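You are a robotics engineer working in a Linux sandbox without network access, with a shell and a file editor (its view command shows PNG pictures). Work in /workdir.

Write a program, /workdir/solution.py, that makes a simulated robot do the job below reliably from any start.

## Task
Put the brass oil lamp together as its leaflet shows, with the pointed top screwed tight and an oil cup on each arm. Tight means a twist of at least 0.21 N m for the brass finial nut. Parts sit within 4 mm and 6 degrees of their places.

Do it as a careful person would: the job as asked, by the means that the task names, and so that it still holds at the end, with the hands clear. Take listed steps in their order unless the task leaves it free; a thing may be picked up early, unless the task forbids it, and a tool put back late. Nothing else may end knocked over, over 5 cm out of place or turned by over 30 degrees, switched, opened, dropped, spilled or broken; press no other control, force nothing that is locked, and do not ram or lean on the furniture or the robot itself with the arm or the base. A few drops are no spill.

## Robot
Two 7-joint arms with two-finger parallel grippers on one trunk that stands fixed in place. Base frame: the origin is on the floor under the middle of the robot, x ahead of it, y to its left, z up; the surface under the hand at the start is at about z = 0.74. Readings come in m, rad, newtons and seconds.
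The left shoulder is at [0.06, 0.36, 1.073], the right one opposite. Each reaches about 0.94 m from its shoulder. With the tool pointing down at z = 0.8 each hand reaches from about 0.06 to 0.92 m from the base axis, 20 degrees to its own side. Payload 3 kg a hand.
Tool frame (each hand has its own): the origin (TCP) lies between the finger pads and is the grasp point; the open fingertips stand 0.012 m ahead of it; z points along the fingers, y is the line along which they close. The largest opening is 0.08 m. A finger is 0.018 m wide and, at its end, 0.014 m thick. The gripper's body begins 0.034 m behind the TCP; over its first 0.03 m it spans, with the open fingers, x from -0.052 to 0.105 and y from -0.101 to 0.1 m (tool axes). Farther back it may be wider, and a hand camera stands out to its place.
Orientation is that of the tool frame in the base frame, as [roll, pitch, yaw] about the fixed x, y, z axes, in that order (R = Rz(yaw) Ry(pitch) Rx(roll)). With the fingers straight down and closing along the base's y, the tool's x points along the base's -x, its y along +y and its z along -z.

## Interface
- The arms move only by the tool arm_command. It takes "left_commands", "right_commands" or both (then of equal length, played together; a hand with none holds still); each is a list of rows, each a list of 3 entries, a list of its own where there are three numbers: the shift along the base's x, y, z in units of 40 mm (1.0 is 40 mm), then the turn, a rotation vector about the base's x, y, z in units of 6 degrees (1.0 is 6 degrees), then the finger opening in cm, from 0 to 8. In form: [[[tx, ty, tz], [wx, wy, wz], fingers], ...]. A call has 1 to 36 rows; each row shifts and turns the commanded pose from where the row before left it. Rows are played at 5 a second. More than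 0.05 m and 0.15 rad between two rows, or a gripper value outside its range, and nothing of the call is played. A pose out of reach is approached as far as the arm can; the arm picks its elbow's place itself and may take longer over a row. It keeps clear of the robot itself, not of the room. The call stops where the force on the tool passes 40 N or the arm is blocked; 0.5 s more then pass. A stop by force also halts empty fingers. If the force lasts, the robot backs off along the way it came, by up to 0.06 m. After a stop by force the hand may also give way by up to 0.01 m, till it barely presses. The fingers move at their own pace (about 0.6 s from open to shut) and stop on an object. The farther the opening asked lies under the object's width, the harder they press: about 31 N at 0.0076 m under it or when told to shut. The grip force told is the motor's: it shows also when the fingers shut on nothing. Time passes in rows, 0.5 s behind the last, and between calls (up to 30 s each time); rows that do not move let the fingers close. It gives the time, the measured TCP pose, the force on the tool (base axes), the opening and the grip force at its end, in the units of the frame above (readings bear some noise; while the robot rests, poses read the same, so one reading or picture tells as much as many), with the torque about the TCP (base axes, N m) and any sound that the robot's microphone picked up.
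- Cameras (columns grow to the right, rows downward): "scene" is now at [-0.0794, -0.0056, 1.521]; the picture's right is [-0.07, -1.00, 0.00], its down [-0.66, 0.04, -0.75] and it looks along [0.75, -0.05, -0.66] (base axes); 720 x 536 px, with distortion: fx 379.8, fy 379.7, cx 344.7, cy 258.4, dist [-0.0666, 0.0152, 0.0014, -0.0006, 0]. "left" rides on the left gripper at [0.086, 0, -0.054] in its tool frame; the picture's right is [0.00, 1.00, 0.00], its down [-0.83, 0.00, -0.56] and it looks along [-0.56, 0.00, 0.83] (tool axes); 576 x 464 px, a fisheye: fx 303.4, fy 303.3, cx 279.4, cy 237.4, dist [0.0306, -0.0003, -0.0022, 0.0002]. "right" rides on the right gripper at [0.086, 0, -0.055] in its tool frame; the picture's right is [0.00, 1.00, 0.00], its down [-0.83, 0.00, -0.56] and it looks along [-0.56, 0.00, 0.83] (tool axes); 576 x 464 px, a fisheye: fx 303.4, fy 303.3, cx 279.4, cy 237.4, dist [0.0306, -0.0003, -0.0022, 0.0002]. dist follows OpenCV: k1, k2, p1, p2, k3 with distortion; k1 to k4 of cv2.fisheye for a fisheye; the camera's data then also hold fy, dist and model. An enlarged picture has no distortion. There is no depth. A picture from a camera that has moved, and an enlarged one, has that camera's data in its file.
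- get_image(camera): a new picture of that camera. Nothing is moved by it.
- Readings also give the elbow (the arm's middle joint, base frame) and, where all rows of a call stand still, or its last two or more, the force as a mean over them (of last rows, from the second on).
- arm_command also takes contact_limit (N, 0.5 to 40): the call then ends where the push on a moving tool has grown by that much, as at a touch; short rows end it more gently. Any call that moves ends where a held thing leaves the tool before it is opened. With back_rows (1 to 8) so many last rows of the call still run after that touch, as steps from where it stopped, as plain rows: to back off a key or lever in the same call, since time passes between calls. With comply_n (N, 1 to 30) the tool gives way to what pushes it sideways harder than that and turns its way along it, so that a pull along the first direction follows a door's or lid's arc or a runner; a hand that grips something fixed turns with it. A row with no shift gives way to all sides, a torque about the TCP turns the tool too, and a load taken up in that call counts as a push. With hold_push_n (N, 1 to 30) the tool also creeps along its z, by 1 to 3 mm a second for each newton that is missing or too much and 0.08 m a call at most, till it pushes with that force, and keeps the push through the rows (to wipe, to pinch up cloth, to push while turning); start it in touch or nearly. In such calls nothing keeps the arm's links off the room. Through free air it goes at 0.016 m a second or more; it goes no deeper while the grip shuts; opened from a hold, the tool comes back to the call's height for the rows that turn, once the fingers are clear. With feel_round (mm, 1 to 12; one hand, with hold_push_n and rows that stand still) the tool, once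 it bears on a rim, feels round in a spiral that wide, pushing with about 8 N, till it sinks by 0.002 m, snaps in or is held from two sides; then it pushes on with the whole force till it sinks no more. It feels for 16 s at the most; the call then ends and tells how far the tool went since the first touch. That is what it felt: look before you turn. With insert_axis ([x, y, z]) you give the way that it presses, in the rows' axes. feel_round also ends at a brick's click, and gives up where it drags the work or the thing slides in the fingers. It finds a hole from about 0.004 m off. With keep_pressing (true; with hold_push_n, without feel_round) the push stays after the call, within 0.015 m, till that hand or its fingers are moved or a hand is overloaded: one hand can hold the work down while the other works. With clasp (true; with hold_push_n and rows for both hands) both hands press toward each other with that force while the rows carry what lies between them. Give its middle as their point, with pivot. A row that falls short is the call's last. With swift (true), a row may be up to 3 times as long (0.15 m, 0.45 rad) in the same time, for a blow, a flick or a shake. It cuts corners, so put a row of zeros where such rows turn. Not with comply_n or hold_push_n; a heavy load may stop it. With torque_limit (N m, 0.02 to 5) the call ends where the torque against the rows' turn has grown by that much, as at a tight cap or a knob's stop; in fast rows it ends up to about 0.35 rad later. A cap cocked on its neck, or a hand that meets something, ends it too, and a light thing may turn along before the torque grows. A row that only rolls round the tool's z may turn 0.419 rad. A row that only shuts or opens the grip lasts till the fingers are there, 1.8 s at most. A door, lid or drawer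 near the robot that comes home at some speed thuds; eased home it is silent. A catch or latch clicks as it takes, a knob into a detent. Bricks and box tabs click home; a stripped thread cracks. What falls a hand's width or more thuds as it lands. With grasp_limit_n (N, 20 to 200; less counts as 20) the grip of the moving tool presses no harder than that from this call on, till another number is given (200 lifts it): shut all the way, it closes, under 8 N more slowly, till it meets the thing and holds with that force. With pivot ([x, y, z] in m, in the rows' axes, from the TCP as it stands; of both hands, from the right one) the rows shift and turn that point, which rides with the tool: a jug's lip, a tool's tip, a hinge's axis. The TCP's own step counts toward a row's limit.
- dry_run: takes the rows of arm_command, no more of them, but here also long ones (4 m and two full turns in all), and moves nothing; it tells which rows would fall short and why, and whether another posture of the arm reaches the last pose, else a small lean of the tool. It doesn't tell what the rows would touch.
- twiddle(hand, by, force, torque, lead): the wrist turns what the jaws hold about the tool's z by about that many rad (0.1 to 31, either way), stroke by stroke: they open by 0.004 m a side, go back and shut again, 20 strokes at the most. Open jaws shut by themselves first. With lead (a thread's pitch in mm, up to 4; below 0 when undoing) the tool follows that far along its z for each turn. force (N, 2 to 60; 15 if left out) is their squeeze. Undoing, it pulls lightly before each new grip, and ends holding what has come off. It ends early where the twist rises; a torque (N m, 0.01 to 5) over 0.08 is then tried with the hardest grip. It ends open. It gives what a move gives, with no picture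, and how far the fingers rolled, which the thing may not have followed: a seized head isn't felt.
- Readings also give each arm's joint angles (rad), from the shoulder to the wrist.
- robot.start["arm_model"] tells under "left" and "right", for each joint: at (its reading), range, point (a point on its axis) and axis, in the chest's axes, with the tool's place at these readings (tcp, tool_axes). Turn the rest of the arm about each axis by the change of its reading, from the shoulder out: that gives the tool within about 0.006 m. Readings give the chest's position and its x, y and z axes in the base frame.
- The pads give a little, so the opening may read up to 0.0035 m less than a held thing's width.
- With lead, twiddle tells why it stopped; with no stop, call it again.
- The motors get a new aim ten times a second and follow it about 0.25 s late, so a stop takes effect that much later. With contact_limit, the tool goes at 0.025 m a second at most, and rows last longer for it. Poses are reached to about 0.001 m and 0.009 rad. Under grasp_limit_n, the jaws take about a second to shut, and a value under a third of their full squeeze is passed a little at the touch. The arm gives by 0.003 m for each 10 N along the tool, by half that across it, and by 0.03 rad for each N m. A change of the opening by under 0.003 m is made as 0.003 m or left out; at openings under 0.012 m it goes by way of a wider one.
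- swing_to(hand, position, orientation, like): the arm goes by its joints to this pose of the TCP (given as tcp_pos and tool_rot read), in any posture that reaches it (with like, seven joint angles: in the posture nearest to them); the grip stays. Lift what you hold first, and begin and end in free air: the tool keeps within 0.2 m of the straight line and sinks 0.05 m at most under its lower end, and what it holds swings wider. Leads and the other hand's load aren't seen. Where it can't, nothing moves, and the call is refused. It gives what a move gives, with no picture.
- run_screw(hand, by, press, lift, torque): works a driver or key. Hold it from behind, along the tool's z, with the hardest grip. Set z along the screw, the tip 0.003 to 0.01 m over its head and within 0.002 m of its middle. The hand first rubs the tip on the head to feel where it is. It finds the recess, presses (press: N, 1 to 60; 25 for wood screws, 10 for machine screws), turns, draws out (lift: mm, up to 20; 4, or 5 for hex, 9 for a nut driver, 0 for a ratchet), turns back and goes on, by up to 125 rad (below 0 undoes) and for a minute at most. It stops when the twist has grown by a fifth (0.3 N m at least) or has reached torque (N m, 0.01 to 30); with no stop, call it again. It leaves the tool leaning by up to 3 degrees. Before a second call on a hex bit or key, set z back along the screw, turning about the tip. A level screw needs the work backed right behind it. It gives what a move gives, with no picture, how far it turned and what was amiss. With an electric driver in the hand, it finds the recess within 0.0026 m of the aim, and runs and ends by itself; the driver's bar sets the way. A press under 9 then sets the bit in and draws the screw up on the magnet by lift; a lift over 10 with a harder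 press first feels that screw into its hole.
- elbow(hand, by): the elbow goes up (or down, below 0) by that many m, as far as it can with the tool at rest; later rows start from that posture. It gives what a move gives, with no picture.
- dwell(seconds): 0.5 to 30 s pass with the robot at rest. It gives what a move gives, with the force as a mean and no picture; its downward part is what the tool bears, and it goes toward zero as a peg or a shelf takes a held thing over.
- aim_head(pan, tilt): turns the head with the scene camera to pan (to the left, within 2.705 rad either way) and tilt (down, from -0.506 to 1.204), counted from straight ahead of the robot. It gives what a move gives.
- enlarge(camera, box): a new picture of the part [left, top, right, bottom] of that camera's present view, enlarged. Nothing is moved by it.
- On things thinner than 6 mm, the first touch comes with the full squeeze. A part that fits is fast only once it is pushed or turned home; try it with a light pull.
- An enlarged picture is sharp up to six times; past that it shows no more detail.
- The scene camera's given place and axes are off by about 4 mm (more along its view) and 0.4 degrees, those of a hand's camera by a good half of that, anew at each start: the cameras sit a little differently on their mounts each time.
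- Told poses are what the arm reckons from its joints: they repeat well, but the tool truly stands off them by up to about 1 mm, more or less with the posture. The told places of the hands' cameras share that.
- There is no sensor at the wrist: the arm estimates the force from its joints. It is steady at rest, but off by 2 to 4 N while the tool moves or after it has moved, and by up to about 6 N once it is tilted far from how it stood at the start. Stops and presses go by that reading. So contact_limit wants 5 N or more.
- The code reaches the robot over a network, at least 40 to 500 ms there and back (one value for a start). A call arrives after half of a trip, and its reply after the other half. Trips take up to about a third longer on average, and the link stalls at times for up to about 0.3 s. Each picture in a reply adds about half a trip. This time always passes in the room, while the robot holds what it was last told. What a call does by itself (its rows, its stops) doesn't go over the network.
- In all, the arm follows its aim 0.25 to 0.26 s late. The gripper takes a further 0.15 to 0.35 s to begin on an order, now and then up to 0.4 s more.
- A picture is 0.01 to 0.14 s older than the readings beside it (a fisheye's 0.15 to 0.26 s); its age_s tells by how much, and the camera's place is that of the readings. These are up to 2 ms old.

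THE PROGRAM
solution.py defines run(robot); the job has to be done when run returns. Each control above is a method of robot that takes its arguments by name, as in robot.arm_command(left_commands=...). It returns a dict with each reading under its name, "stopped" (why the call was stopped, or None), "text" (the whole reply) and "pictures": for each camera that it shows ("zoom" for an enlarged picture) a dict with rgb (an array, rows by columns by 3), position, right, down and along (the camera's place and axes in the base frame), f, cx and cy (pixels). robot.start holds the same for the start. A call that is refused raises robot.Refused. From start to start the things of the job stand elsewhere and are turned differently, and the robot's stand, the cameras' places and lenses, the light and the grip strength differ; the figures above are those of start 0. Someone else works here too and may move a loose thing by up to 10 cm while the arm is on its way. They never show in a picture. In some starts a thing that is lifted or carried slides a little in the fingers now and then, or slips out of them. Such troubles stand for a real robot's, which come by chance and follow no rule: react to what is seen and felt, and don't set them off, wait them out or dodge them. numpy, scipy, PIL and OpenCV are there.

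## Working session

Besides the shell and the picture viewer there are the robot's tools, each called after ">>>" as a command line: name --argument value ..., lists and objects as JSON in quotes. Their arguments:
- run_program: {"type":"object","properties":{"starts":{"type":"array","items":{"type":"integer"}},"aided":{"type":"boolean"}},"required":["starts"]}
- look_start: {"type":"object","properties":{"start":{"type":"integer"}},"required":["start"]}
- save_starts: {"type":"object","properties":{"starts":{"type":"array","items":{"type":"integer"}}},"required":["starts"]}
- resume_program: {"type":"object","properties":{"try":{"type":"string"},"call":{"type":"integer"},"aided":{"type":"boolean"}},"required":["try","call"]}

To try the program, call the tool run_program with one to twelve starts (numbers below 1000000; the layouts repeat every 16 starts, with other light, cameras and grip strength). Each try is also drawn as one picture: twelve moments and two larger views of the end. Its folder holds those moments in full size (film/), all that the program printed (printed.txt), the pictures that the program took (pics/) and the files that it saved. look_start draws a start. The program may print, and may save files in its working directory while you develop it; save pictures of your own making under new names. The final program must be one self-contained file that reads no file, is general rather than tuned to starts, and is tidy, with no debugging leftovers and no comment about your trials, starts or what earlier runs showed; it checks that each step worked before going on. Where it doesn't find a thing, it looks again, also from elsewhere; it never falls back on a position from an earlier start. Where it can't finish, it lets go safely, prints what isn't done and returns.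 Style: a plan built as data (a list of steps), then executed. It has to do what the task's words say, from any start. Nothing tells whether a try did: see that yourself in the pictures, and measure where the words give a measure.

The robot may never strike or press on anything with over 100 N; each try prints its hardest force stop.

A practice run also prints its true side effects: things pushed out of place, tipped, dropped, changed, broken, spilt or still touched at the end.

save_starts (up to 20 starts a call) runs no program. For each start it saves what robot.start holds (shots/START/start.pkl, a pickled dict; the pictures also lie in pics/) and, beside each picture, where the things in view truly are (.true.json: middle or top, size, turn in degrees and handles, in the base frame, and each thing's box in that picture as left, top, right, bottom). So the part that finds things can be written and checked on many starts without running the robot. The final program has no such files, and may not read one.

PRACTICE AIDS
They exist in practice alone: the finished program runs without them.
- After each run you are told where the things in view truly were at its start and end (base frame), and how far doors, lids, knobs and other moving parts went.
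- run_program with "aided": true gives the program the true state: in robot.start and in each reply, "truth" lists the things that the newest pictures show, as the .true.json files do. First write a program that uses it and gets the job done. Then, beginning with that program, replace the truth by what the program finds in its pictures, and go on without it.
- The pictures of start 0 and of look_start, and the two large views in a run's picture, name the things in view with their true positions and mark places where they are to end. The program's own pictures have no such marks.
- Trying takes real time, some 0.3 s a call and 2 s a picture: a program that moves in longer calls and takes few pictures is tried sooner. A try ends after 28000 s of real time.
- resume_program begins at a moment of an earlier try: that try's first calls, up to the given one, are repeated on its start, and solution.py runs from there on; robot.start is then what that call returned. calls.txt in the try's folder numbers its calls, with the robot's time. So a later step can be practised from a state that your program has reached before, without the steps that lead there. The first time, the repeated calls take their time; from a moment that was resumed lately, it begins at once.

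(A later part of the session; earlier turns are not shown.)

View /workdir/w/a.png

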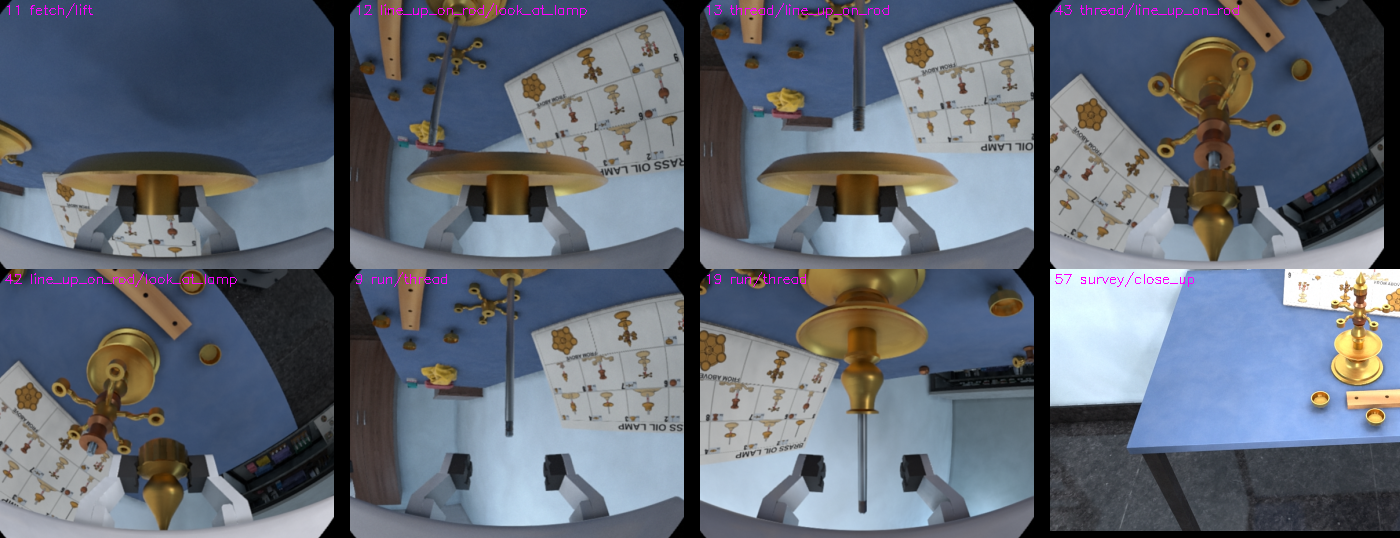

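```bash
cd /workdir && wc -l w/src/* && cat w/build.sh && cat w/debug.py && cat w/src/10_geometry.py w/src/20_shapes.py
```

```text
   90 w/src/10_geometry.py
  254 w/src/20_shapes.py
  352 w/src/30_vision.py
  148 w/src/40_arm.py
  199 w/src/50_hand.py
  145 w/src/60_room.py
  129 w/src/70_choices.py
  409 w/src/80_skills.py
   65 w/src/90_plan.py
 1791 total
#!/bin/bash
# build.sh -> w/lib.py ; build.sh dev ['extra python'] -> solution.py with logging ; build.sh final -> clean solution.py
cd /workdir && cat w/src/*.py > w/lib.py
[ "$1" = dev ] && { cat w/lib.py w/debug.py > solution.py; echo "$2" >> solution.py; }
[ "$1" = final ] && cp w/lib.py solution.py
python3 -c "import sys; sys.path.insert(0,'w'); import lib"


# ======== DEV ONLY
import pickle, time, traceback, functools
np.set_printoptions(suppress=True, precision=3, linewidth=200)
_G = dict(link=None, pics=[], log=open('log.txt', 'w'), shop=None, truth=[])
_NAMES = {'foot': FOOT, 'collar': COLLAR, 'dish': DISH, 'vase': VASE, 'bead': BEAD, 'bracket': BRACKET, 'reel': REEL, 'finial': FINIAL, 'oil cup': CUP}
def _log(*a):
    print('%6.1f c%d p%d' % (_G['link'].readings['time_s'] if _G['link'] else 0, _G.get('n', 0), len(_G['pics']) - 1), *a, file=_G['log'], flush=True)
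def _st(s): return '(%.4f %.4f %.4f y%.0f t%.1f)' % (*s[:3], s[3] / DEG, s[4] / DEG)
def _err(kind, pose):
    T = [t for t in _G['truth'] if any(k in t['name'] and v is kind for k, v in _NAMES.items())]
    m = carry(pose, Z * .119 if kind is FOOT else kind.middle)
    if not T: return ''
    t = min(T, key=lambda t: length(t['centre'] - m)); return 'ERR %s tt %s' % (((m - t['centre']) / MM).round(1), t['tilt'])
def _wrap(cls, name, after):
    f = getattr(cls, name)
    def g(*a, **k):
        try: r = f(*a, **k)
        except Setback as e:
            if not getattr(e, 'seen', 0): e.seen = 1; _log('SETBACK in', name, e)
            raise
        after(r, *a, **k); return r
    setattr(cls, name, g)
def _call(r, link, control, **k):
    _G['link'] = link; _G['n'] = _G.get('n', 0) + 1
    if control in ('get_image', 'enlarge'):
        p = dict(r['pictures']['zoom' if control == 'enlarge' else k['camera']]); p['cam'] = k['camera']; _G['truth'] = r.get('truth', [])
        p['tag'] = '/'.join([f.name for f in traceback.extract_stack() if f.name not in ('g', '_call', 'look', '__call__', '<lambda>')][-2:])
        p['state'] = {a: b for a, b in link.readings.items() if a not in ('pictures', 'arm_model')}
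        s = _G['shop']; L = s.room.lamp
        p['lamp'] = L and (L.pose, [x.name for x in L.stack], set(L.cups), L.finial_rise, L.tight); p['loose'] = [(t.kind.name, t.pose, t.support) for t in s.room.loose]
        p['held'] = {h.name: h.held and (h.held.kind.name, h.held.pose) for h in s.hands}; p['room'] = (s.room.spots, s.room.fixed); p['offset'] = s.head.offset.copy(); p['call'] = _G['n']
        _G['pics'].append(p)
    if r['stopped'] and 'as much as was asked' not in r['stopped']: _log('   stopped:', r['stopped'][:150])
    for l in r['text'].split('\n'):
        if 'heard' in l or (control == 'twiddle' and not l.startswith(('left', 'right', 'chest', 'head', 'time'))): _log('   TXT', l[:250])
_wrap(Link, '__call__', _call)
def _mv(r, h, *s, **k):
    _log('  TOUCH' if r else '  move', h.name[0], _st(h.stance), 'off', ((h.stance - s[-1])[:3] / MM).round(1), 'F', h.reading('contact_force'), 'gap', h.gap, *(['q', h.reading('joint angles').round(1)] if k.get('pace') == BRISK else []))
_wrap(Hand, 'move', _mv)
_wrap(Hand, 'shut', lambda r, h: _log('  shut', h.gap, h.reading('grip_force'), h.reading('contact_force')))
_wrap(Hand, 'see_load', lambda r, h, v: _log('  load', h.held.kind.name, 'sup %.2f' % h.held.support, 'padin', (carry(inverse(h.held.pose), PAD) / MM).round(1), 'uptilt %.1f' % (upright_tilt(h.held.pose) / DEG), _err(h.held.kind, h.tool @ h.held.pose)))
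_wrap(Lamp, 'sight', lambda r, L, v, **k: _log('  sight', r, L.place.round(4), 'yaw %.1f' % (np.arctan2(L.pose[1, 0], L.pose[0, 0]) / DEG), 'sup %.2f' % fit(v, combined(L.things).placed(inverse(L.pose)), L.pose, (1, 1, 0, 0, 0, 0))[1], _err(FOOT, L.pose)))
_wrap(Lamp, 'evidence', lambda r, L, v, t: _log('  evidence', t.kind.name, '%.2f' % r, _err(t.kind, t.pose)))
_wrap(Room, 'update', lambda r, *a: _log('  found', '; '.join('%s%s %s %.2f' % (t.kind.name, '' if t.upright else '(z%.1f az%.0f)' % (t.pose[2, 2], np.arctan2(t.pose[1, 2], t.pose[0, 2]) / DEG), t.middle[:2], t.support) for t in r)))
_wrap(Room, 'misfit', lambda r, *a: _log('  misfit', r))
for _n in ('twist_held', 'better_stand'): _wrap(Workshop, _n, lambda r, *a, _n=_n: _log(' ', _n, r))
_wrap(Workshop, 'line_up_on_rod', lambda r, s, h: _log('  lined up', r, s.room.lamp.place.round(4), _err(FOOT, s.room.lamp.pose)))
def _before(cls, name, txt):
    f = getattr(cls, name)
    def g(*a, **k):
        _log(name.upper(), txt(*a, **k)); return f(*a, **k)
    setattr(cls, name, g)
_before(Workshop, 'pick', lambda s, g, *a: '%s %s %s cost %.1f' % (g.thing.kind.name, g.hand.name, _st(g.stance), g.cost))
for _n in ('survey', 'set_down', 'draw_nearer', 'stand_back', 'slide_down'): _before(Workshop, _n, lambda *a: '')
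_rb = rod_bearing
def rod_bearing(v, tip, cover):
    r = _rb(v, tip, cover); _log('  bearing', r and '%.1f' % ((r[1] - r[0] @ tip[:2]) / MM)); return r
_init = Workshop.__init__
def _init2(s, robot):
    _G['shop'] = s
    if RESUME:
        real = robot.start; first = pickle.load(open('/workdir/runs/%s/start.pkl' % RESUME[0], 'rb'))
        class R:
            start = first
            def __getattr__(_, n): return getattr(robot, n)
        _init(s, R()); s.link.readings.update(real)
        p = pickle.load(open('/workdir/runs/%s/p.pkl' % RESUME[0], 'rb'))[RESUME[1]]; K = {k.name: k for k in KINDS}
        L = s.room.lamp = Lamp(p['lamp'][0]); L.stack = [K[n] for n in p['lamp'][1]]; L.cups, L.finial_rise, L.tight = p['lamp'][2:]
        s.room.loose = [Thing(K[n], a, b) for n, a, b in p['loose']]; s.room.spots, s.room.fixed = p['room']; s.head.offset = p['offset']
    else:
        _init(s, robot); pickle.dump(dict(robot.start), open('start.pkl', 'wb'))
    _G['link'] = s.link; _log('mount', [(h.mount / MM).round(1) for h in s.hands])
Workshop.__init__ = _init2
_print = print
def print(*a, **k):
    if 'file' not in k:
        _log('##', *a)
        if a[0].startswith('Next'): return
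    _print(*a, **k)
_run = run
def run(robot):
    t0 = time.time()
    try: _run(robot)
    except Exception: print(traceback.format_exc()[-900:])
    finally:
        pickle.dump(_G['pics'], open('p.pkl', 'wb')); _log('real', time.time() - t0, 'cpu', time.process_time())
RESUME = None
"""Assemble the brass oil lamp as its leaflet shows.

The job is the list PLAN at the end of this file. Things are found by fitting their turned
shapes to the pictures; grasps and paths are chosen with a model of the arms and the room.
"""
import itertools
from collections import Counter
from contextlib import suppress
from dataclasses import dataclass
from typing import Callable

import cv2
import numpy as np
from scipy.spatial import ConvexHull, cKDTree
from scipy.spatial.transform import Rotation

MM, DEG = 0.001, np.pi / 180
X, Y, Z = np.eye(3)
TABLE_Z = 0.74


class Setback(Exception):
    """An action did not work out; the step it belongs to may be tried again."""


# ------------------------------------------------------------------ poses (4 x 4, also stacked)

def rot(vector):
    """The rotation matrices of rotation vectors."""
    vector = np.array(vector, float)
    return Rotation.from_rotvec(vector.reshape(-1, 3)).as_matrix().reshape(vector.shape + (3,))


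def rotvec(matrix):
    return Rotation.from_matrix(matrix.reshape(-1, 3, 3)).as_rotvec().reshape(matrix.shape[:-1])


def about(axis, angle):
    return rot(np.asarray(angle, float)[..., None] * axis)


def frame(place=(0, 0, 0), axes=np.eye(3)):
    place = np.asarray(place, float)
    pose = np.zeros(np.broadcast_shapes(place.shape[:-1], axes.shape[:-2]) + (4, 4))
    pose[..., :3, :3], pose[..., :3, 3], pose[..., 3, 3] = axes, place, 1
    return pose


def carry(pose, points):
    """Points given in a pose's frame, expressed in its parent frame."""
    points = np.asarray(points, float)
    if points.ndim == 1:
        return pose[..., :3, :3] @ points + pose[..., :3, 3]
    return points @ np.swapaxes(pose[..., :3, :3], -1, -2) + pose[..., None, :3, 3]


def shifted(pose, by):
    return frame(pose[..., :3, 3] + by, pose[..., :3, :3])


def turned(pose, turn, centre):
    """A pose turned by a rotation matrix about a fixed point."""
    return frame(centre, turn) @ frame(-np.asarray(centre)) @ pose


def length(vector):
    return np.linalg.norm(vector, axis=-1)


def unit(vector):
    return vector / np.maximum(length(vector), 1e-12)[..., None]


def between(a, b):
    """The shortest rotation vector that takes direction a to direction b."""
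    normal = np.cross(a, b)
    return unit(normal) * np.arctan2(length(normal), np.sum(a * b, -1))[..., None]


def wrap(angle):
    return (angle + np.pi) % (2 * np.pi) - np.pi


def grid(*values):
    return np.array(list(itertools.product(*values)), float)


inverse = np.linalg.inv


# ------------------------------------------------------------------ the lamp's parts

def spun(flat, angle):
    """(radius, height) pairs swung about the z axis by angles."""
    r, z, angle = np.broadcast_arrays(flat[..., 0], flat[..., 1], angle)
    return np.stack([r * np.cos(angle), r * np.sin(angle), z], -1)


def ring(radius, spacing):
    return np.linspace(0, 2 * np.pi, int(2 * np.pi * radius / spacing), endpoint=False)


def spread(vector, spacing, offset=0.5):
    """Evenly spaced fractions of a vector."""
    count = max(1, round(length(vector) / spacing))
    return np.outer((np.arange(count) + offset) / count, vector)


class Turned:
    """A solid of revolution; its outline runs (radius, height) in mm, outward, up and back."""

    CELL, MARGIN = 0.25 * MM, 20 * MM

    def __init__(self, outline, metal="brass"):
        self.outline, self.metal = np.array(outline, float) * MM, metal
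        self.radius, self.height = self.outline.max(0)
        self.sides = np.roll(self.outline, -1, 0) - self.outline
        self.normals = unit(self.sides[:, ::-1] * [1, -1])
        self.surface = self._skin(6 * MM, 0)[:, :3]
        self.skin = self._skin(max(1.5 * MM, self.radius / 14), 0.5)
        self.corner = np.array([0, self.outline[:, 1].min() - self.MARGIN])
        columns, rows = ((self.outline.max(0) + self.MARGIN - self.corner) / self.CELL).astype(int)
        filled = np.zeros((rows, columns), np.uint8)
        cv2.fillPoly(filled, [np.int32(np.round((self.outline - self.corner) / self.CELL))], 1)
        self.field = self.CELL * (cv2.distanceTransform(1 - filled, cv2.DIST_L2, 5)
                                  - cv2.distanceTransform(filled, cv2.DIST_L2, 5) + filled)

    def _skin(self, spacing, offset):
        """Rows of point and normal, all over the surface."""
        return np.vstack([np.c_[spun(flat, ring(flat[0], spacing)), spun(normal, ring(flat[0], spacing))]
                          for start, side, normal in zip(self.outline, self.sides, self.normals)
                          for flat in start + spread(side, spacing, offset)])

    def distance(self, points):
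        """The distance of points from the surface, negative inside."""
        column = np.hypot(points[..., 0], points[..., 1]) / self.CELL + 0.5
        row = (points[..., 2] - self.corner[1]) / self.CELL + 0.5
        inner_row = np.clip(row, 0, self.field.shape[0] - 1)
        inner_column = np.minimum(column, self.field.shape[1] - 1)
        beyond = np.hypot(row - inner_row, column - inner_column) * self.CELL
        return self.field[inner_row.astype(int), inner_column.astype(int)] + beyond

    def blocks(self, points, eye):
        """Whether the solid stands between each point and the eye."""
        start, way = points[:, None], (eye - points)[:, None]
        outward, upward = self.normals.T
        level = np.sum(self.normals * self.outline, 1) - upward * start[..., 2]
        climb = upward * way[..., 2]
        a = outward ** 2 * np.sum(way[..., :2] ** 2, -1) - climb ** 2 + 1e-18
        b = outward ** 2 * np.sum(start[..., :2] * way[..., :2], -1) + level * climb
        c = outward ** 2 * np.sum(start[..., :2] ** 2, -1) - level ** 2
        share = (np.sqrt(np.maximum(b * b - a * c, 0)) * [[[1]], [[-1]]] - b) / a
        hit = start + share[..., None] * way
        flat = np.stack([length(hit[..., :2]), hit[..., 2]], -1) - self.outline
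        on_side = length(flat) + length(flat - self.sides) < length(self.sides) + 1e-7
        return np.any(on_side & (share > 0) & (share < 1), (0, 2))

    def edges(self, eye, spacing):
        """Rows of point, tangent, normal and 1 on a contour (0 on a crease) as seen from eye."""
        reach, bearing = np.hypot(eye[0], eye[1]), np.arctan2(eye[1], eye[0])
        rows = []
        for start, side, before, after in zip(self.outline, self.sides,
                                              np.roll(self.normals, 1, 0), self.normals):
            (r, z), angle = start, ring(start[0], spacing)
            sight = np.c_[reach * np.cos(angle - bearing) - r, np.full(len(angle), eye[2] - z)]
            first, second = sight @ before > 0, sight @ after > 0
            contour = (first != second) & (before[0] * after[1] > before[1] * after[0])
            keep = contour | (first & second & (before @ after < np.cos(40 * DEG)))
            rows.append(np.c_[spun(start, angle), spun(X, angle + np.pi / 2),
                              spun(unit(before + after), angle), contour][keep])
            grazing = after[0] * r - after[1] * (eye[2] - z)
            if abs(grazing) < after[0] * reach:
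                line = start + spread(side, spacing)
                half = np.full(len(line), np.arccos(grazing / (after[0] * reach)))
                for angle in (bearing - half, bearing + half):
                    rows.append(np.c_[spun(line, angle), spun(unit(side), angle),
                                      spun(after, angle), np.ones(len(line))])
        return np.vstack(rows)


class Box:
    """A box about the origin; its half sizes are given in mm."""

    def __init__(self, *half):
        self.half = np.array(half) * MM
        self.surface = grid(*[(-1, 1)] * 3) * self.half

    def distance(self, points):
        over = np.abs(points) - self.half
        return length(np.maximum(over, 0)) + np.minimum(over.max(-1), 0)

    def blocks(self, points, eye):
        shares = (self.half * [[[1]], [[-1]]] - points) / (eye - points + 1e-12)
        return np.maximum(shares.min(0).max(1), 0) < np.minimum(shares.max(0).min(1), 0.85)


class Shape:
    """A rigid body made of pieces, each with its pose in the body."""

    def __init__(self, pieces):
        self.pieces = list(pieces)

    def placed(self, pose):
        return Shape((piece, pose @ at) for piece, at in self.pieces)

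    def __add__(self, other):
        return Shape(self.pieces + other.pieces)

    @property
    def surface(self):
        return np.vstack([np.zeros((0, 3))] + [carry(at, piece.surface) for piece, at in self.pieces])

    def distance(self, points):
        return np.min([piece.distance(carry(inverse(at), points)) for piece, at in self.pieces], 0)

    def blocks(self, points, eye):
        hidden = np.zeros(len(points), bool)
        for piece, at in self.pieces:
            back = inverse(at)
            hidden[~hidden] = piece.blocks(carry(back, points[~hidden]), carry(back, eye))
        return hidden


class Kind(Shape):
    """One sort of part. Upright, it is gripped at grip_z mm, where it is width mm wide; on a
    taper the pads bear lower down, at bearing_z mm."""

    def __init__(self, name, body, grip_z, width, bearing_z=None, extra=(), symmetry=0,
                 reversible=False):
        super().__init__([(body, frame())] + list(extra))
        self.name, self.body, self.metal, self.height = name, body, body.metal, body.height
        self.grip_z, self.width, self.bearing_z = grip_z * MM, width * MM, (bearing_z or grip_z) * MM
        widest = body.outline[body.outline[:, 0] == body.radius, 1].mean()
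        self.lying_grip_z = np.clip(widest, 13 * MM, self.height - 6 * MM)
        self.symmetry, self.reversible = symmetry, reversible
        self.radius = max(piece.radius + length(at[:2, 3]) for piece, at in self.pieces)
        self.middle = Z * self.height / 2
        self.rests = self._rests(body) if self.radius < 40 * MM else [frame()]

    def _rests(self, body):
        """The poses in which the part can lie on a table at the origin, upright first."""
        rows, columns = np.nonzero(body.field <= 0)
        mass_centre = np.array([0, np.average(rows, weights=columns) * body.CELL + body.corner[1]])
        hull = ConvexHull(np.vstack([body.outline, body.outline * [-1, 1]]))
        rests = [frame()]
        for ends, (across, up, offset) in zip(hull.points[hull.simplices], hull.equations):
            tilt = np.arctan2(abs(across), -up)
            span = np.sort((ends - mass_centre) @ [-up, across])
            steady = span[0] < -1.5 * MM and span[1] > 1.5 * MM
            repeated = across < -1e-6 or tilt < DEG or (self.reversible and tilt > 91 * DEG)
            if steady and not repeated:
                axes = about(Y, tilt)
                rests.append(frame([-(axes @ self.middle)[0], 0, -offset], axes))
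        return rests


def bored(outline, metal="brass", countersunk=False):
    """A turned part with the bore for the rod, which is always countersunk below."""
    top = outline[-1][1]
    mouth = [(6.2, top), (4.5, top - 1.7)] if countersunk else [(4.5, top)]
    return Turned([(4.5, 1.7), (6.2, 0)] + outline + mouth, metal)


def bracket_arms():
    """The five curved arms of the bracket and the sockets at their ends."""
    socket = Turned([(4, 0), (9, 0), (9, 12), (5.7, 12), (4, 10.3)])
    bends = np.array([(15, 0, 6), (27, 0, 6), (38, 0, 11.5), (47, 0, 6), (53, 0, 6)], float)
    arm = [(socket, frame(X * ARM_LENGTH))]
    for start, end in zip(bends, bends[1:]):
        span = length(end - start)
        arm.append((Turned([(0, 0), (3, 0), (3, span), (0, span)], "wire"),
                    frame(start * MM, rot(between(Z, end - start)))))
    return [(piece, spoke @ at) for spoke in SPOKES for piece, at in arm]


ARM_LENGTH = 62 * MM
SPOKES = frame(axes=about(Z, np.arange(5) * 72 * DEG))
THREAD_PITCH_MM = 1.25
ROD = Turned([(0, 42), (4, 42), (4, 237), (3, 238), (0, 238)], "steel")
FOOT = Kind("foot", Turned([(0, 0), (66, 0), (66, 4), (60, 6), (58, 11), (50, 16.5), (36, 22),
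                            (27, 28), (22, 36), (26, 38), (26, 42), (0, 42)]),
            grip_z=215, width=8, extra=[(ROD, frame())])
COLLAR = Kind("bell collar", bored([(23, 0), (23, 4), (14.8, 11.2), (13.8, 14), (12, 26)]),
              grip_z=25, width=27, bearing_z=14)
DISH = Kind("drip dish", bored([(14, 0), (35, 1.5), (51, 5), (58, 13), (55.5, 13), (50, 7.5),
                                (35, 4), (13, 3), (13, 26)]), grip_z=19, width=26)
VASE = Kind("vase stem", bored([(16, 0), (16, 3), (11, 6.7), (14.5, 10.5), (17.3, 14.8), (18.5, 20),
                                (17.6, 24.5), (14.5, 30.5), (11.7, 36), (10.3, 42), (10, 46),
                                (14, 48), (14, 50)]), grip_z=46, width=28)
BEAD = Kind("ball bead", bored([(11, 0), (16.3, 6.5), (17, 9), (17, 17), (16.3, 19.5), (11, 26)],
                               "copper", True), grip_z=15, width=34, reversible=True)
BRACKET = Kind("bracket", bored([(13, 0), (15.5, 4), (15.5, 8), (12.5, 13), (12, 24)]),
               grip_z=22, width=25, extra=bracket_arms(), symmetry=5)
REEL = Kind("reel stem", bored([(15, 0), (15, 3), (9.5, 8), (9.5, 24), (15, 29), (15, 32)],
                               "copper", True), grip_z=27, width=30, reversible=True)
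FINIAL = Kind("finial", Turned([(0, 14), (4.2, 14), (4.2, 1.7), (6, 0), (12, 0), (15, 2.5), (15, 17),
                                (11, 17.5), (6, 21), (9, 25), (10.7, 29.5), (9.5, 34), (5.5, 41),
                                (2.7, 46), (0.4, 52), (0, 52)]), grip_z=18, width=30)
CUP = Kind("oil cup", Turned([(0, 0), (2.2, 0), (3.6, 2), (3.6, 11), (9, 11.3), (17, 16), (20.5, 20),
                              (21, 22), (21, 30), (19, 30), (18.5, 21), (15, 15), (0, 15)]), grip_z=24, width=42)
KINDS = [FOOT, COLLAR, DISH, VASE, BEAD, BRACKET, REEL, FINIAL, CUP]


def hand_shape(gap):
    """The gripper and its camera in the tool frame, with the fingers a gap apart."""
    def box(centre, half, turn=(0, 0, 0)):
        return Box(*half), frame(np.array(centre) * MM, rot(np.array(turn) * DEG))

    pieces = [box((0, 0, -47), (21, 101, 13)), box((0, 0, -80), (32, 103, 20)),
              box((-41, 0, -66.5), (11, 16, 18.5)), box((50, 0, -79), (34, 10, 7), (0, -23, 0)),
              box((89.5, 0, -61), (11, 16, 11), (0, -34, 0))]
    for side in (-1, 1):
        inner = side * gap / 2 / MM
        pieces += [box((0, inner + side * 7.25, 3), (9, 7.25, 9)),
                   box((0, inner + side * 17.2, -14.5), (10.5, 3.5, 10.5), (side * 30, 0, 0)),
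                   box((0, inner + side * 19, -29), (10.5, 7, 6))]
    return Shape(pieces)


@dataclass(eq=False)
class Thing:
    """A part somewhere in the room, and the share of its outline that was seen there."""

    kind: Kind
    pose: np.ndarray
    support: float = 1.0

    @property
    def middle(self):
        return carry(self.pose, self.kind.middle)

    @property
    def shape(self):
        return self.kind.placed(self.pose)

    @property
    def upright(self):
        return self.pose[2, 2] > np.cos(12 * DEG)


def combined(things):
    return sum((thing.shape for thing in things), Shape([]))
```

```bash
cd /workdir && cat w/src/30_vision.py
```

```text
# ------------------------------------------------------------------ pictures

TABLE_COLOUR = np.array([0.55, 0.70, 1.0])


def sample(image, pixels):
    """An image's values on a two-dimensional array of pixels, zero outside it."""
    return cv2.remap(image, np.float32(pixels), None, cv2.INTER_LINEAR)


class View:
    """A picture with its camera. The camera's axes are right, down and along the view."""

    def __init__(self, rgb, camera, focal, centre, model=None, dist=None):
        self.rgb, self.camera = np.asarray(rgb, np.float32), camera
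        self.focal, self.centre = np.array(focal, float), np.array(centre, float)
        self.model, self.dist = model, dist
        self.cover = Shape([])      # the hand that bears the camera

    @classmethod
    def of(cls, picture):
        axes = rot(rotvec(np.c_[picture["right"], picture["down"], picture["along"]]))
        return cls(picture["rgb"], frame(picture["position"], axes),
                   (picture["f"], picture.get("fy", picture["f"])), (picture["cx"], picture["cy"]),
                   picture.get("model"), picture.get("dist"))

    @property
    def eye(self):
        return self.camera[:3, 3]

    @property
    def size(self):
        return np.array(self.rgb.shape[1::-1])

    def project(self, points):
        local = (points - self.eye) @ self.camera[:3, :3]
        flat, depth = local[..., :2], local[..., 2:]
        if self.model == "fisheye":
            angle = np.arctan2(length(flat)[..., None], depth)
            flat = unit(flat) * angle * np.polyval([*self.dist[3::-1], 1], angle ** 2)
        else:
            flat = flat / np.maximum(depth, 1e-3)
            if self.dist is not None:
                square = np.sum(flat ** 2, -1, keepdims=True)
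                k1, k2, p1, p2 = self.dist[:4]
                skew = 2 * (flat @ [p2, p1])[..., None]
                flat = flat * (1 + k1 * square + k2 * square ** 2 + skew) + square * [p2, p1]
        return flat * self.focal + self.centre

    def ground(self, z):
        """For each pixel, about where its ray meets a level plane."""
        flat = (np.stack(np.meshgrid(*map(np.arange, self.size)), -1) - self.centre) / self.focal
        radius = length(flat)[..., None]
        if self.dist is not None:
            radius = radius / (1 + self.dist[0] * radius ** 2 + self.dist[1] * radius ** 4)
        angle = radius if self.model == "fisheye" else np.arctan(radius)
        rays = np.dstack([unit(flat) * np.sin(angle), np.cos(angle)]) @ self.camera[:3, :3].T
        return self.eye + rays * (z - self.eye[2]) / np.minimum(rays[..., 2:], -1e-3)

    def shows(self, pixels):
        return np.all((pixels > 3) & (pixels < self.size - 4), -1)

    def pixel_size(self, point):
        """About how many metres a pixel spans at a point."""
        return length(point - self.eye) / self.focal[0]

    def table_top(self, masks):
        """The mask of the table with all that stands on it."""
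        table = cv2.morphologyEx(np.uint8(masks["table"] > 0.5), cv2.MORPH_OPEN, np.ones((5, 5)))
        patches, _ = cv2.findContours(table, cv2.RETR_EXTERNAL, cv2.CHAIN_APPROX_SIMPLE)
        top = np.zeros_like(table)
        if patches:
            cv2.fillConvexPoly(top, cv2.convexHull(max(patches, key=cv2.contourArea)), 1)
        return top > 0

    def silhouette(self, shape, margin=5 * MM):
        """The mask of a placed shape."""
        mask = np.zeros(self.rgb.shape[:2], np.uint8)
        points = shape.surface
        for (column, row), pixel in zip(self.project(points), self.pixel_size(points)):
            if abs(column) + abs(row) < 1e4:
                cv2.circle(mask, (round(column), round(row)), round(margin / pixel), 1, -1)
        return mask > 0

    def table_colour(self):
        """The table's colour in this picture, or None if too little of the table is seen."""
        spots = grid(np.arange(0.56, 0.9, 0.01), np.arange(-0.4, 0.3, 0.01), [TABLE_Z])
        colours = sample(self.rgb, self.project(spots[None]))[0]
        colours = colours[colours.min(1) > 12]
        if len(colours) < 300:
            return None
        blueness = colours[:, 2] / colours[:, 0]
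        return np.median(colours[blueness >= np.median(blueness)], 0)

    def balance(self, table_colour):
        """Take out the colour cast and the exposure, judging by the table."""
        self.rgb = cv2.GaussianBlur(self.rgb * np.float32(TABLE_COLOUR / table_colour), (0, 0), 0.6)
        return self


def tints(rgb):
    """Yellowness and redness of balanced colours."""
    red, green, blue = np.moveaxis(rgb, -1, 0)
    return (green - blue) / (green + blue + 0.1), (red - green) / (red + green + 0.1)


def ramp(value, low, high):
    return np.clip((value - low) / (high - low), 0, 1)


def mount_error(view, tool, gap):
    """How far a hand's camera sits off its told place, by the seams of the dark finger pads."""
    corner = np.array([10.2, 8.8, -5.6]) * MM + Y * gap / 2
    seam = corner + np.vstack([spread(Z * 14 * MM, MM), spread(X * -15 * MM, MM)])
    grey = cv2.GaussianBlur(view.rgb.sum(2), (0, 0), 1)

    def brightness(points, errors):
        both_fingers = np.vstack([points, points * [1, -1, 1]])
        pixels = view.project(carry(tool, both_fingers - errors[:, None]))
        return sample(grey, pixels)

    best = np.zeros(3)
    for step in (1.4 * MM, 0.3 * MM, 0.06 * MM):
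        errors, across = best + grid(*[np.arange(-7, 8)] * 3) * step, Y * max(step, 0.4 * MM)
        contrast = brightness(seam + across, errors) - brightness(seam - across, errors)
        best = errors[np.sqrt(np.maximum(contrast, 0)).mean(1).argmax()]
    return best


# ------------------------------------------------------------------ fitting shapes to pictures

def visible_edges(view, shape, cover, spacing):
    """A shape's edge points in sight, their outward directions in the picture, and which of
    them lie on its outline."""
    rows = []
    for piece, at in shape.pieces:
        if piece.metal != "steel":
            edges = piece.edges(carry(inverse(at), view.eye), spacing)
            rows.append(np.c_[carry(at, edges[:, :3]), edges[:, 3:6] @ at[:3, :3].T,
                              edges[:, 6:9] @ at[:3, :3].T, edges[:, 9]])
    rows = np.vstack(rows)
    rows = rows[view.shows(view.project(rows[:, :3]))]
    rows = rows[~(shape + cover + view.cover).blocks(rows[:, :3] + 0.3 * MM * rows[:, 6:9], view.eye)]
    points, tangents, normals = rows[:, :3], rows[:, 3:6], rows[:, 6:9]
    pixels = view.project(points)
    outward = unit(view.project(points + 0.1 * MM * tangents) - pixels)[:, ::-1] * [1, -1]
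    outward[np.sum(outward * (view.project(points + 0.1 * MM * normals) - pixels), 1) < 0] *= -1
    behind = view.eye + 10 * (points + 1.5 * MM * normals - view.eye)
    return points, outward, (rows[:, 9] > 0) & ~(shape + cover).blocks(behind, view.eye)


def find_edges(view, pixels, outward, outline, reach):
    """For each pixel, how far outward the likeliest edge lies within reach, and how clear it is."""
    steps = np.arange(-np.ceil(reach) - 3, np.ceil(reach) + 3.1, 0.5)
    lines = pixels[:, None] + steps[:, None] * outward[:, None]
    along = (outward[:, ::-1] * [1, -1])[:, None]
    colours = sum(sample(view.rgb, lines + k * along) for k in (-1.5, 0, 1.5)) / 3
    change = (colours[:, 7:-3] - colours[:, 3:-7]) / (colours.mean((1, 2), keepdims=True) + 0.1)
    warmth = sum(tints(colours))
    metal_ends = ramp(warmth[:, :-10] - warmth[:, 10:], 0.03, 0.2) * ramp(warmth[:, :-10], -0.05, 0.1)
    strength = np.hypot(change.mean(2), 2 * (change[..., 0] - change[..., 2]))
    strength *= np.where(outline[:, None], metal_ends, 1)
    steps, rows = steps[5:-5], np.arange(len(pixels))
    left, middle, right = strength[:, :-2], strength[:, 1:-1], strength[:, 2:]
    peaks = np.where((middle >= left) & (middle >= right), middle, 0)
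    best = np.argmax(np.sqrt(peaks) * np.exp(-0.5 * (steps[1:-1] / reach) ** 2), 1)
    fraction = ((right - left) / np.maximum(2 * middle - left - right, 1e-6))[rows, best]
    return steps[1:-1][best] + 0.25 * np.clip(fraction, -1, 1), ramp(peaks[rows, best], 0.08, 0.3)


def fit(view, shape, pose, slack, cover=Shape([]), axes=None, reach=5 * MM):
    """Move a shape until its edges meet those of the picture; returns its pose and its support.

    slack tells how far it may well be off: in mm along, then in degrees about the given axes.
    """
    axes = frame(pose[:3, 3]) if axes is None else axes
    slack = np.array(slack, float) * np.repeat([MM, DEG], 3)
    pixel = view.pixel_size(pose[:3, 3])

    def motion(amounts):
        return axes @ frame(amounts[:3] * slack[:3], rot(amounts[3:] * slack[3:])) @ inverse(axes)

    amounts = np.zeros(6)
    for turn, share in enumerate((1, 1, 0.7, 0.5, 0.35, 0.25, 0.2, 0.2)):
        if turn % 3 == 0:
            points, outward, outline = visible_edges(view, shape.placed(motion(amounts) @ pose),
                                                     cover, min(5 * pixel, 3 * MM))
            points = carry(inverse(motion(amounts)), points)
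            if outline.sum() < 10:
                return pose, 0.0
        pixels = view.project(carry(motion(amounts), points))
        span = max(2.5, share * reach / pixel)
        offsets, clarity = find_edges(view, pixels, outward, outline, span)
        slopes = np.stack([np.sum((view.project(carry(motion(amounts + nudge), points)) - pixels)
                                  * outward, 1) / 0.01 for nudge in 0.01 * np.eye(6)], 1)
        trust = np.where(outline, 1, 0.35 * (1 - share))
        step = np.zeros(6)
        for scale in (span, span / 2, span / 3):
            weights = 0.25 * trust * clarity / (1 + ((offsets - slopes @ step) / scale) ** 2) ** 2
            step = np.linalg.solve(slopes.T * weights @ slopes + np.eye(6),
                                   slopes.T * weights @ offsets - amounts)
        amounts += step
    agreement = clarity * np.exp(-0.5 * (offsets / max(1.0, 0.6 * MM / pixel)) ** 2)
    return motion(amounts) @ pose, np.average(agreement, weights=trust)


def rod_bearing(view, tip, cover):
    """The level direction across the line of sight and the rod's coordinate along it, if seen."""
    across = unit(np.cross(Z, tip - view.eye))
    axis = tip - spread(Z * 0.09, 2 * MM, 2)
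    axis = axis[view.shows(view.project(axis)) & ~(cover + view.cover).blocks(axis, view.eye)]
    if len(axis) < 8:
        return None
    offsets = np.arange(-110, 111) * 0.1 * MM
    colours = sample(view.rgb, view.project(axis[:, None] + offsets[:, None] * across))
    change = length(colours[:, 8:] - colours[:, :-8]) / (colours.mean((1, 2))[:, None] + 0.1)
    edge, width = np.sqrt(change).mean(0), round(2 * ROD.radius / (0.1 * MM))
    best = np.argmax(edge[width:] * edge[:-width])
    if np.sqrt(edge[best] * edge[best + width]) < 1.3 * np.median(edge):
        return None
    return across[:2], across @ tip + offsets[best + 4 + width // 2]


# ------------------------------------------------------------------ finding things on the table

def materials(view):
    """For each pixel, how much it looks like brass, copper, any metal or wood, and the table."""
    yellowness, redness = tints(view.rgb)
    warm = ramp(yellowness + redness, -0.05, 0.08) * ramp(view.rgb.sum(2), 0.2, 0.4)
    return {"brass": warm * ramp(yellowness - redness, 0.03, 0.09),
            "copper": warm * ramp(redness - yellowness, -0.02, 0.03),
            "warm": ramp(yellowness + redness, 0.08, 0.2),
            "table": ramp(yellowness + redness, -0.16, -0.22) * ramp(view.rgb.sum(2), 0.5, 0.9)}


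def within_work_area(points):
    return (points[..., 0] > 0.25) & (length(points[..., :2]) < 1.16) & (np.abs(points[..., 1]) < 0.7)


def slide_into_place(view, mask, shape, pose, radius):
    """The pose and quality of the best match to a mask of a shape slid about on the table."""
    points, outward, outline = visible_edges(view, shape.placed(pose), Shape([]), 4 * MM)
    if outline.sum() < 10:
        return pose, 0.0
    steps = np.arange(-radius, radius, 3 * MM)
    shifts = grid(steps, steps, [0])
    pixels = view.project(points[outline] + shifts[:, None])
    margin = outward[outline] * max(1.5, 2.5 * MM / view.pixel_size(pose[:3, 3]))
    quality = np.mean(sample(mask, pixels - margin) * (1 - sample(mask, pixels + margin)), 1)
    return shifted(pose, shifts[quality.argmax()]), quality.max()


def likeness(view, masks, kind, pose, cover):
    """How well a part's metal and shading (bright on top, dark in the bore) show in the picture."""
    skin = kind.body.skin
    points, normals = carry(pose, skin[:, :3]), skin[:, 3:] @ pose[:3, :3].T
    facing = np.maximum(np.sum(normals * unit(view.eye - points), 1), 0)
    seen = (facing > 0) & view.shows(view.project(points))
    seen[seen] = ~(kind.placed(pose) + cover + view.cover).blocks((points + 0.3 * MM * normals)[seen],
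                                                                  view.eye)
    if facing[seen].sum() < 0.25 * facing.sum():
        return 0.0
    in_bore = (length(skin[:, :2]) < 5 * MM) & (np.sum(skin[:, :2] * skin[:, 3:5], 1) < 0)
    shade = np.where(in_bore, 0, 0.55 + 0.45 * normals[:, 2] ** 3)[seen]
    pixels = view.project(points[seen])[None]
    scatter = np.cov(shade, sample(view.rgb, pixels)[0, :, :2].mean(1), aweights=facing[seen])
    correlation = scatter[0, 1] / np.sqrt(scatter[0, 0] * scatter[1, 1] + 1e-9)
    filled = np.average(sample(masks[kind.metal], pixels)[0], weights=facing[seen])
    return np.sqrt(filled * ramp(correlation, -0.3, 0.75))


def settle(view, masks, guess, cover):
    """A guessed part fitted to the picture as it rests on the table."""
    kind = guess.kind
    turns = kind.symmetry > 0 or abs(guess.pose[2, 2]) < 0.99
    pose, support = fit(view, kind, guess.pose, (6, 6, 1.5 if kind is CUP else 0.2, 0, 0, 12 * turns),
                        cover, frame(guess.middle), 3 * MM)
    return Thing(kind, pose, support * likeness(view, masks, kind, pose, cover))


def identify(view, masks, spot, kinds, cover):
    """The part that best explains the metal seen about a spot on the table, if any."""
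    def merit(thing):
        return thing.support * (1 if thing.upright or thing.kind is FINIAL else 0.85)

    things = []
    for first, last in ((0, 1), (1, None)):
        guesses = []
        for kind, rest in ((kind, rest) for kind in kinds for rest in kind.rests[first:last]):
            yaws = (range(0, 72, 9) if kind.symmetry else
                    range(0, 360, 24) if abs(rest[2, 2]) < 0.99 else [0])
            matches = [slide_into_place(view, masks[kind.metal], kind, pose, 0.016 + kind.radius / 4)
                       for pose in frame(spot, about(Z, np.array(yaws) * DEG)) @ rest]
            guesses += sorted((Thing(kind, *match) for match in matches), key=merit)[-2:]
        things += [settle(view, masks, guess, cover) for guess in sorted(guesses, key=merit)[-6:]
                   if guess.support > 0.4]
        if any(thing.support > 0.68 for thing in things):
            break
    return max((thing for thing in things if merit(thing) > 0.42), key=merit, default=None)


def detect(view, known, area=within_work_area):
    """The parts that lie on the table within an area, the known things aside."""
    masks, ground = materials(view), view.ground(TABLE_Z + 15 * MM)
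    metal = np.uint8((masks["brass"] + masks["copper"] > 0.6) & view.table_top(masks))
    metal = cv2.morphologyEx(metal, cv2.MORPH_CLOSE, np.ones((3, 3)))
    girth = cv2.distanceTransform(metal, cv2.DIST_L2, 5) * view.pixel_size(ground) * area(ground)
    for thing in known:
        girth[view.silhouette(thing.shape)] = 0
    found = []
    while girth.max() > 5.5 * MM:
        seed = np.unravel_index(girth.argmax(), girth.shape)
        spot, size = ground[seed], girth[seed]
        apart = length(ground - spot) - size
        girth[apart < 10 * MM] = 0
        if masks["table"][apart < 40 * MM].mean() < 0.15:
            continue
        metal = max(("brass", "copper"), key=lambda name: masks[name][apart < 0].sum())
        kinds = [kind for kind in KINDS if kind.metal == metal and kind.radius + 8 * MM > size]
        cover = combined(thing for thing in known + found if length(thing.middle - spot) < 0.3)
        thing = identify(view, masks, [*spot[:2], TABLE_Z], kinds, cover)
        if thing:
            inside = view.silhouette(thing.shape)
            around = view.silhouette(thing.shape, 12 * MM) & ~inside
            girth[inside] = 0
            whole = view.shows(view.project(thing.shape.surface)).mean() > 0.85
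            if whole and (masks["table"] + masks["warm"])[around].mean() > 0.5:
                found.append(thing)
    return found


def furniture(view, things):
    """The spots where nothing fixed stands on the table, and points on what does stand there."""
    masks = materials(view)
    top = view.table_top(masks)
    other = (masks["table"] < 0.5) & ~view.silhouette(combined(things), 8 * MM)
    spots = grid(np.arange(0.25, 1.2, 0.0125), np.arange(-0.7, 0.7, 0.0125), [TABLE_Z])
    spots = spots[within_work_area(spots)]

    def covers(mask, points):
        solid = cv2.morphologyEx(np.float32(mask), cv2.MORPH_OPEN, np.ones((5, 5)))
        return sample(solid, view.project(points)) > 0.5

    # What is wooden lies flat; what is pale is taken to be as tall as the picture allows.
    taken = covers(other & top, spots[None])[0]
    columns = spots + np.arange(0, 0.3, 0.02)[:, None, None] * Z
    tall = np.logical_and.accumulate(covers(masks["table"] < 0.5, columns))
    tall &= covers(other & top & (masks["warm"] < 0.5), spots[None])
    inner = cKDTree(spots[~tall[0]]).query(spots)[0] > 0.02
    return (spots[covers(top, spots[None])[0] & ~taken],
            np.vstack([spots[taken & ~inner] + 14 * MM * Z, columns[tall & ~inner]]))
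```

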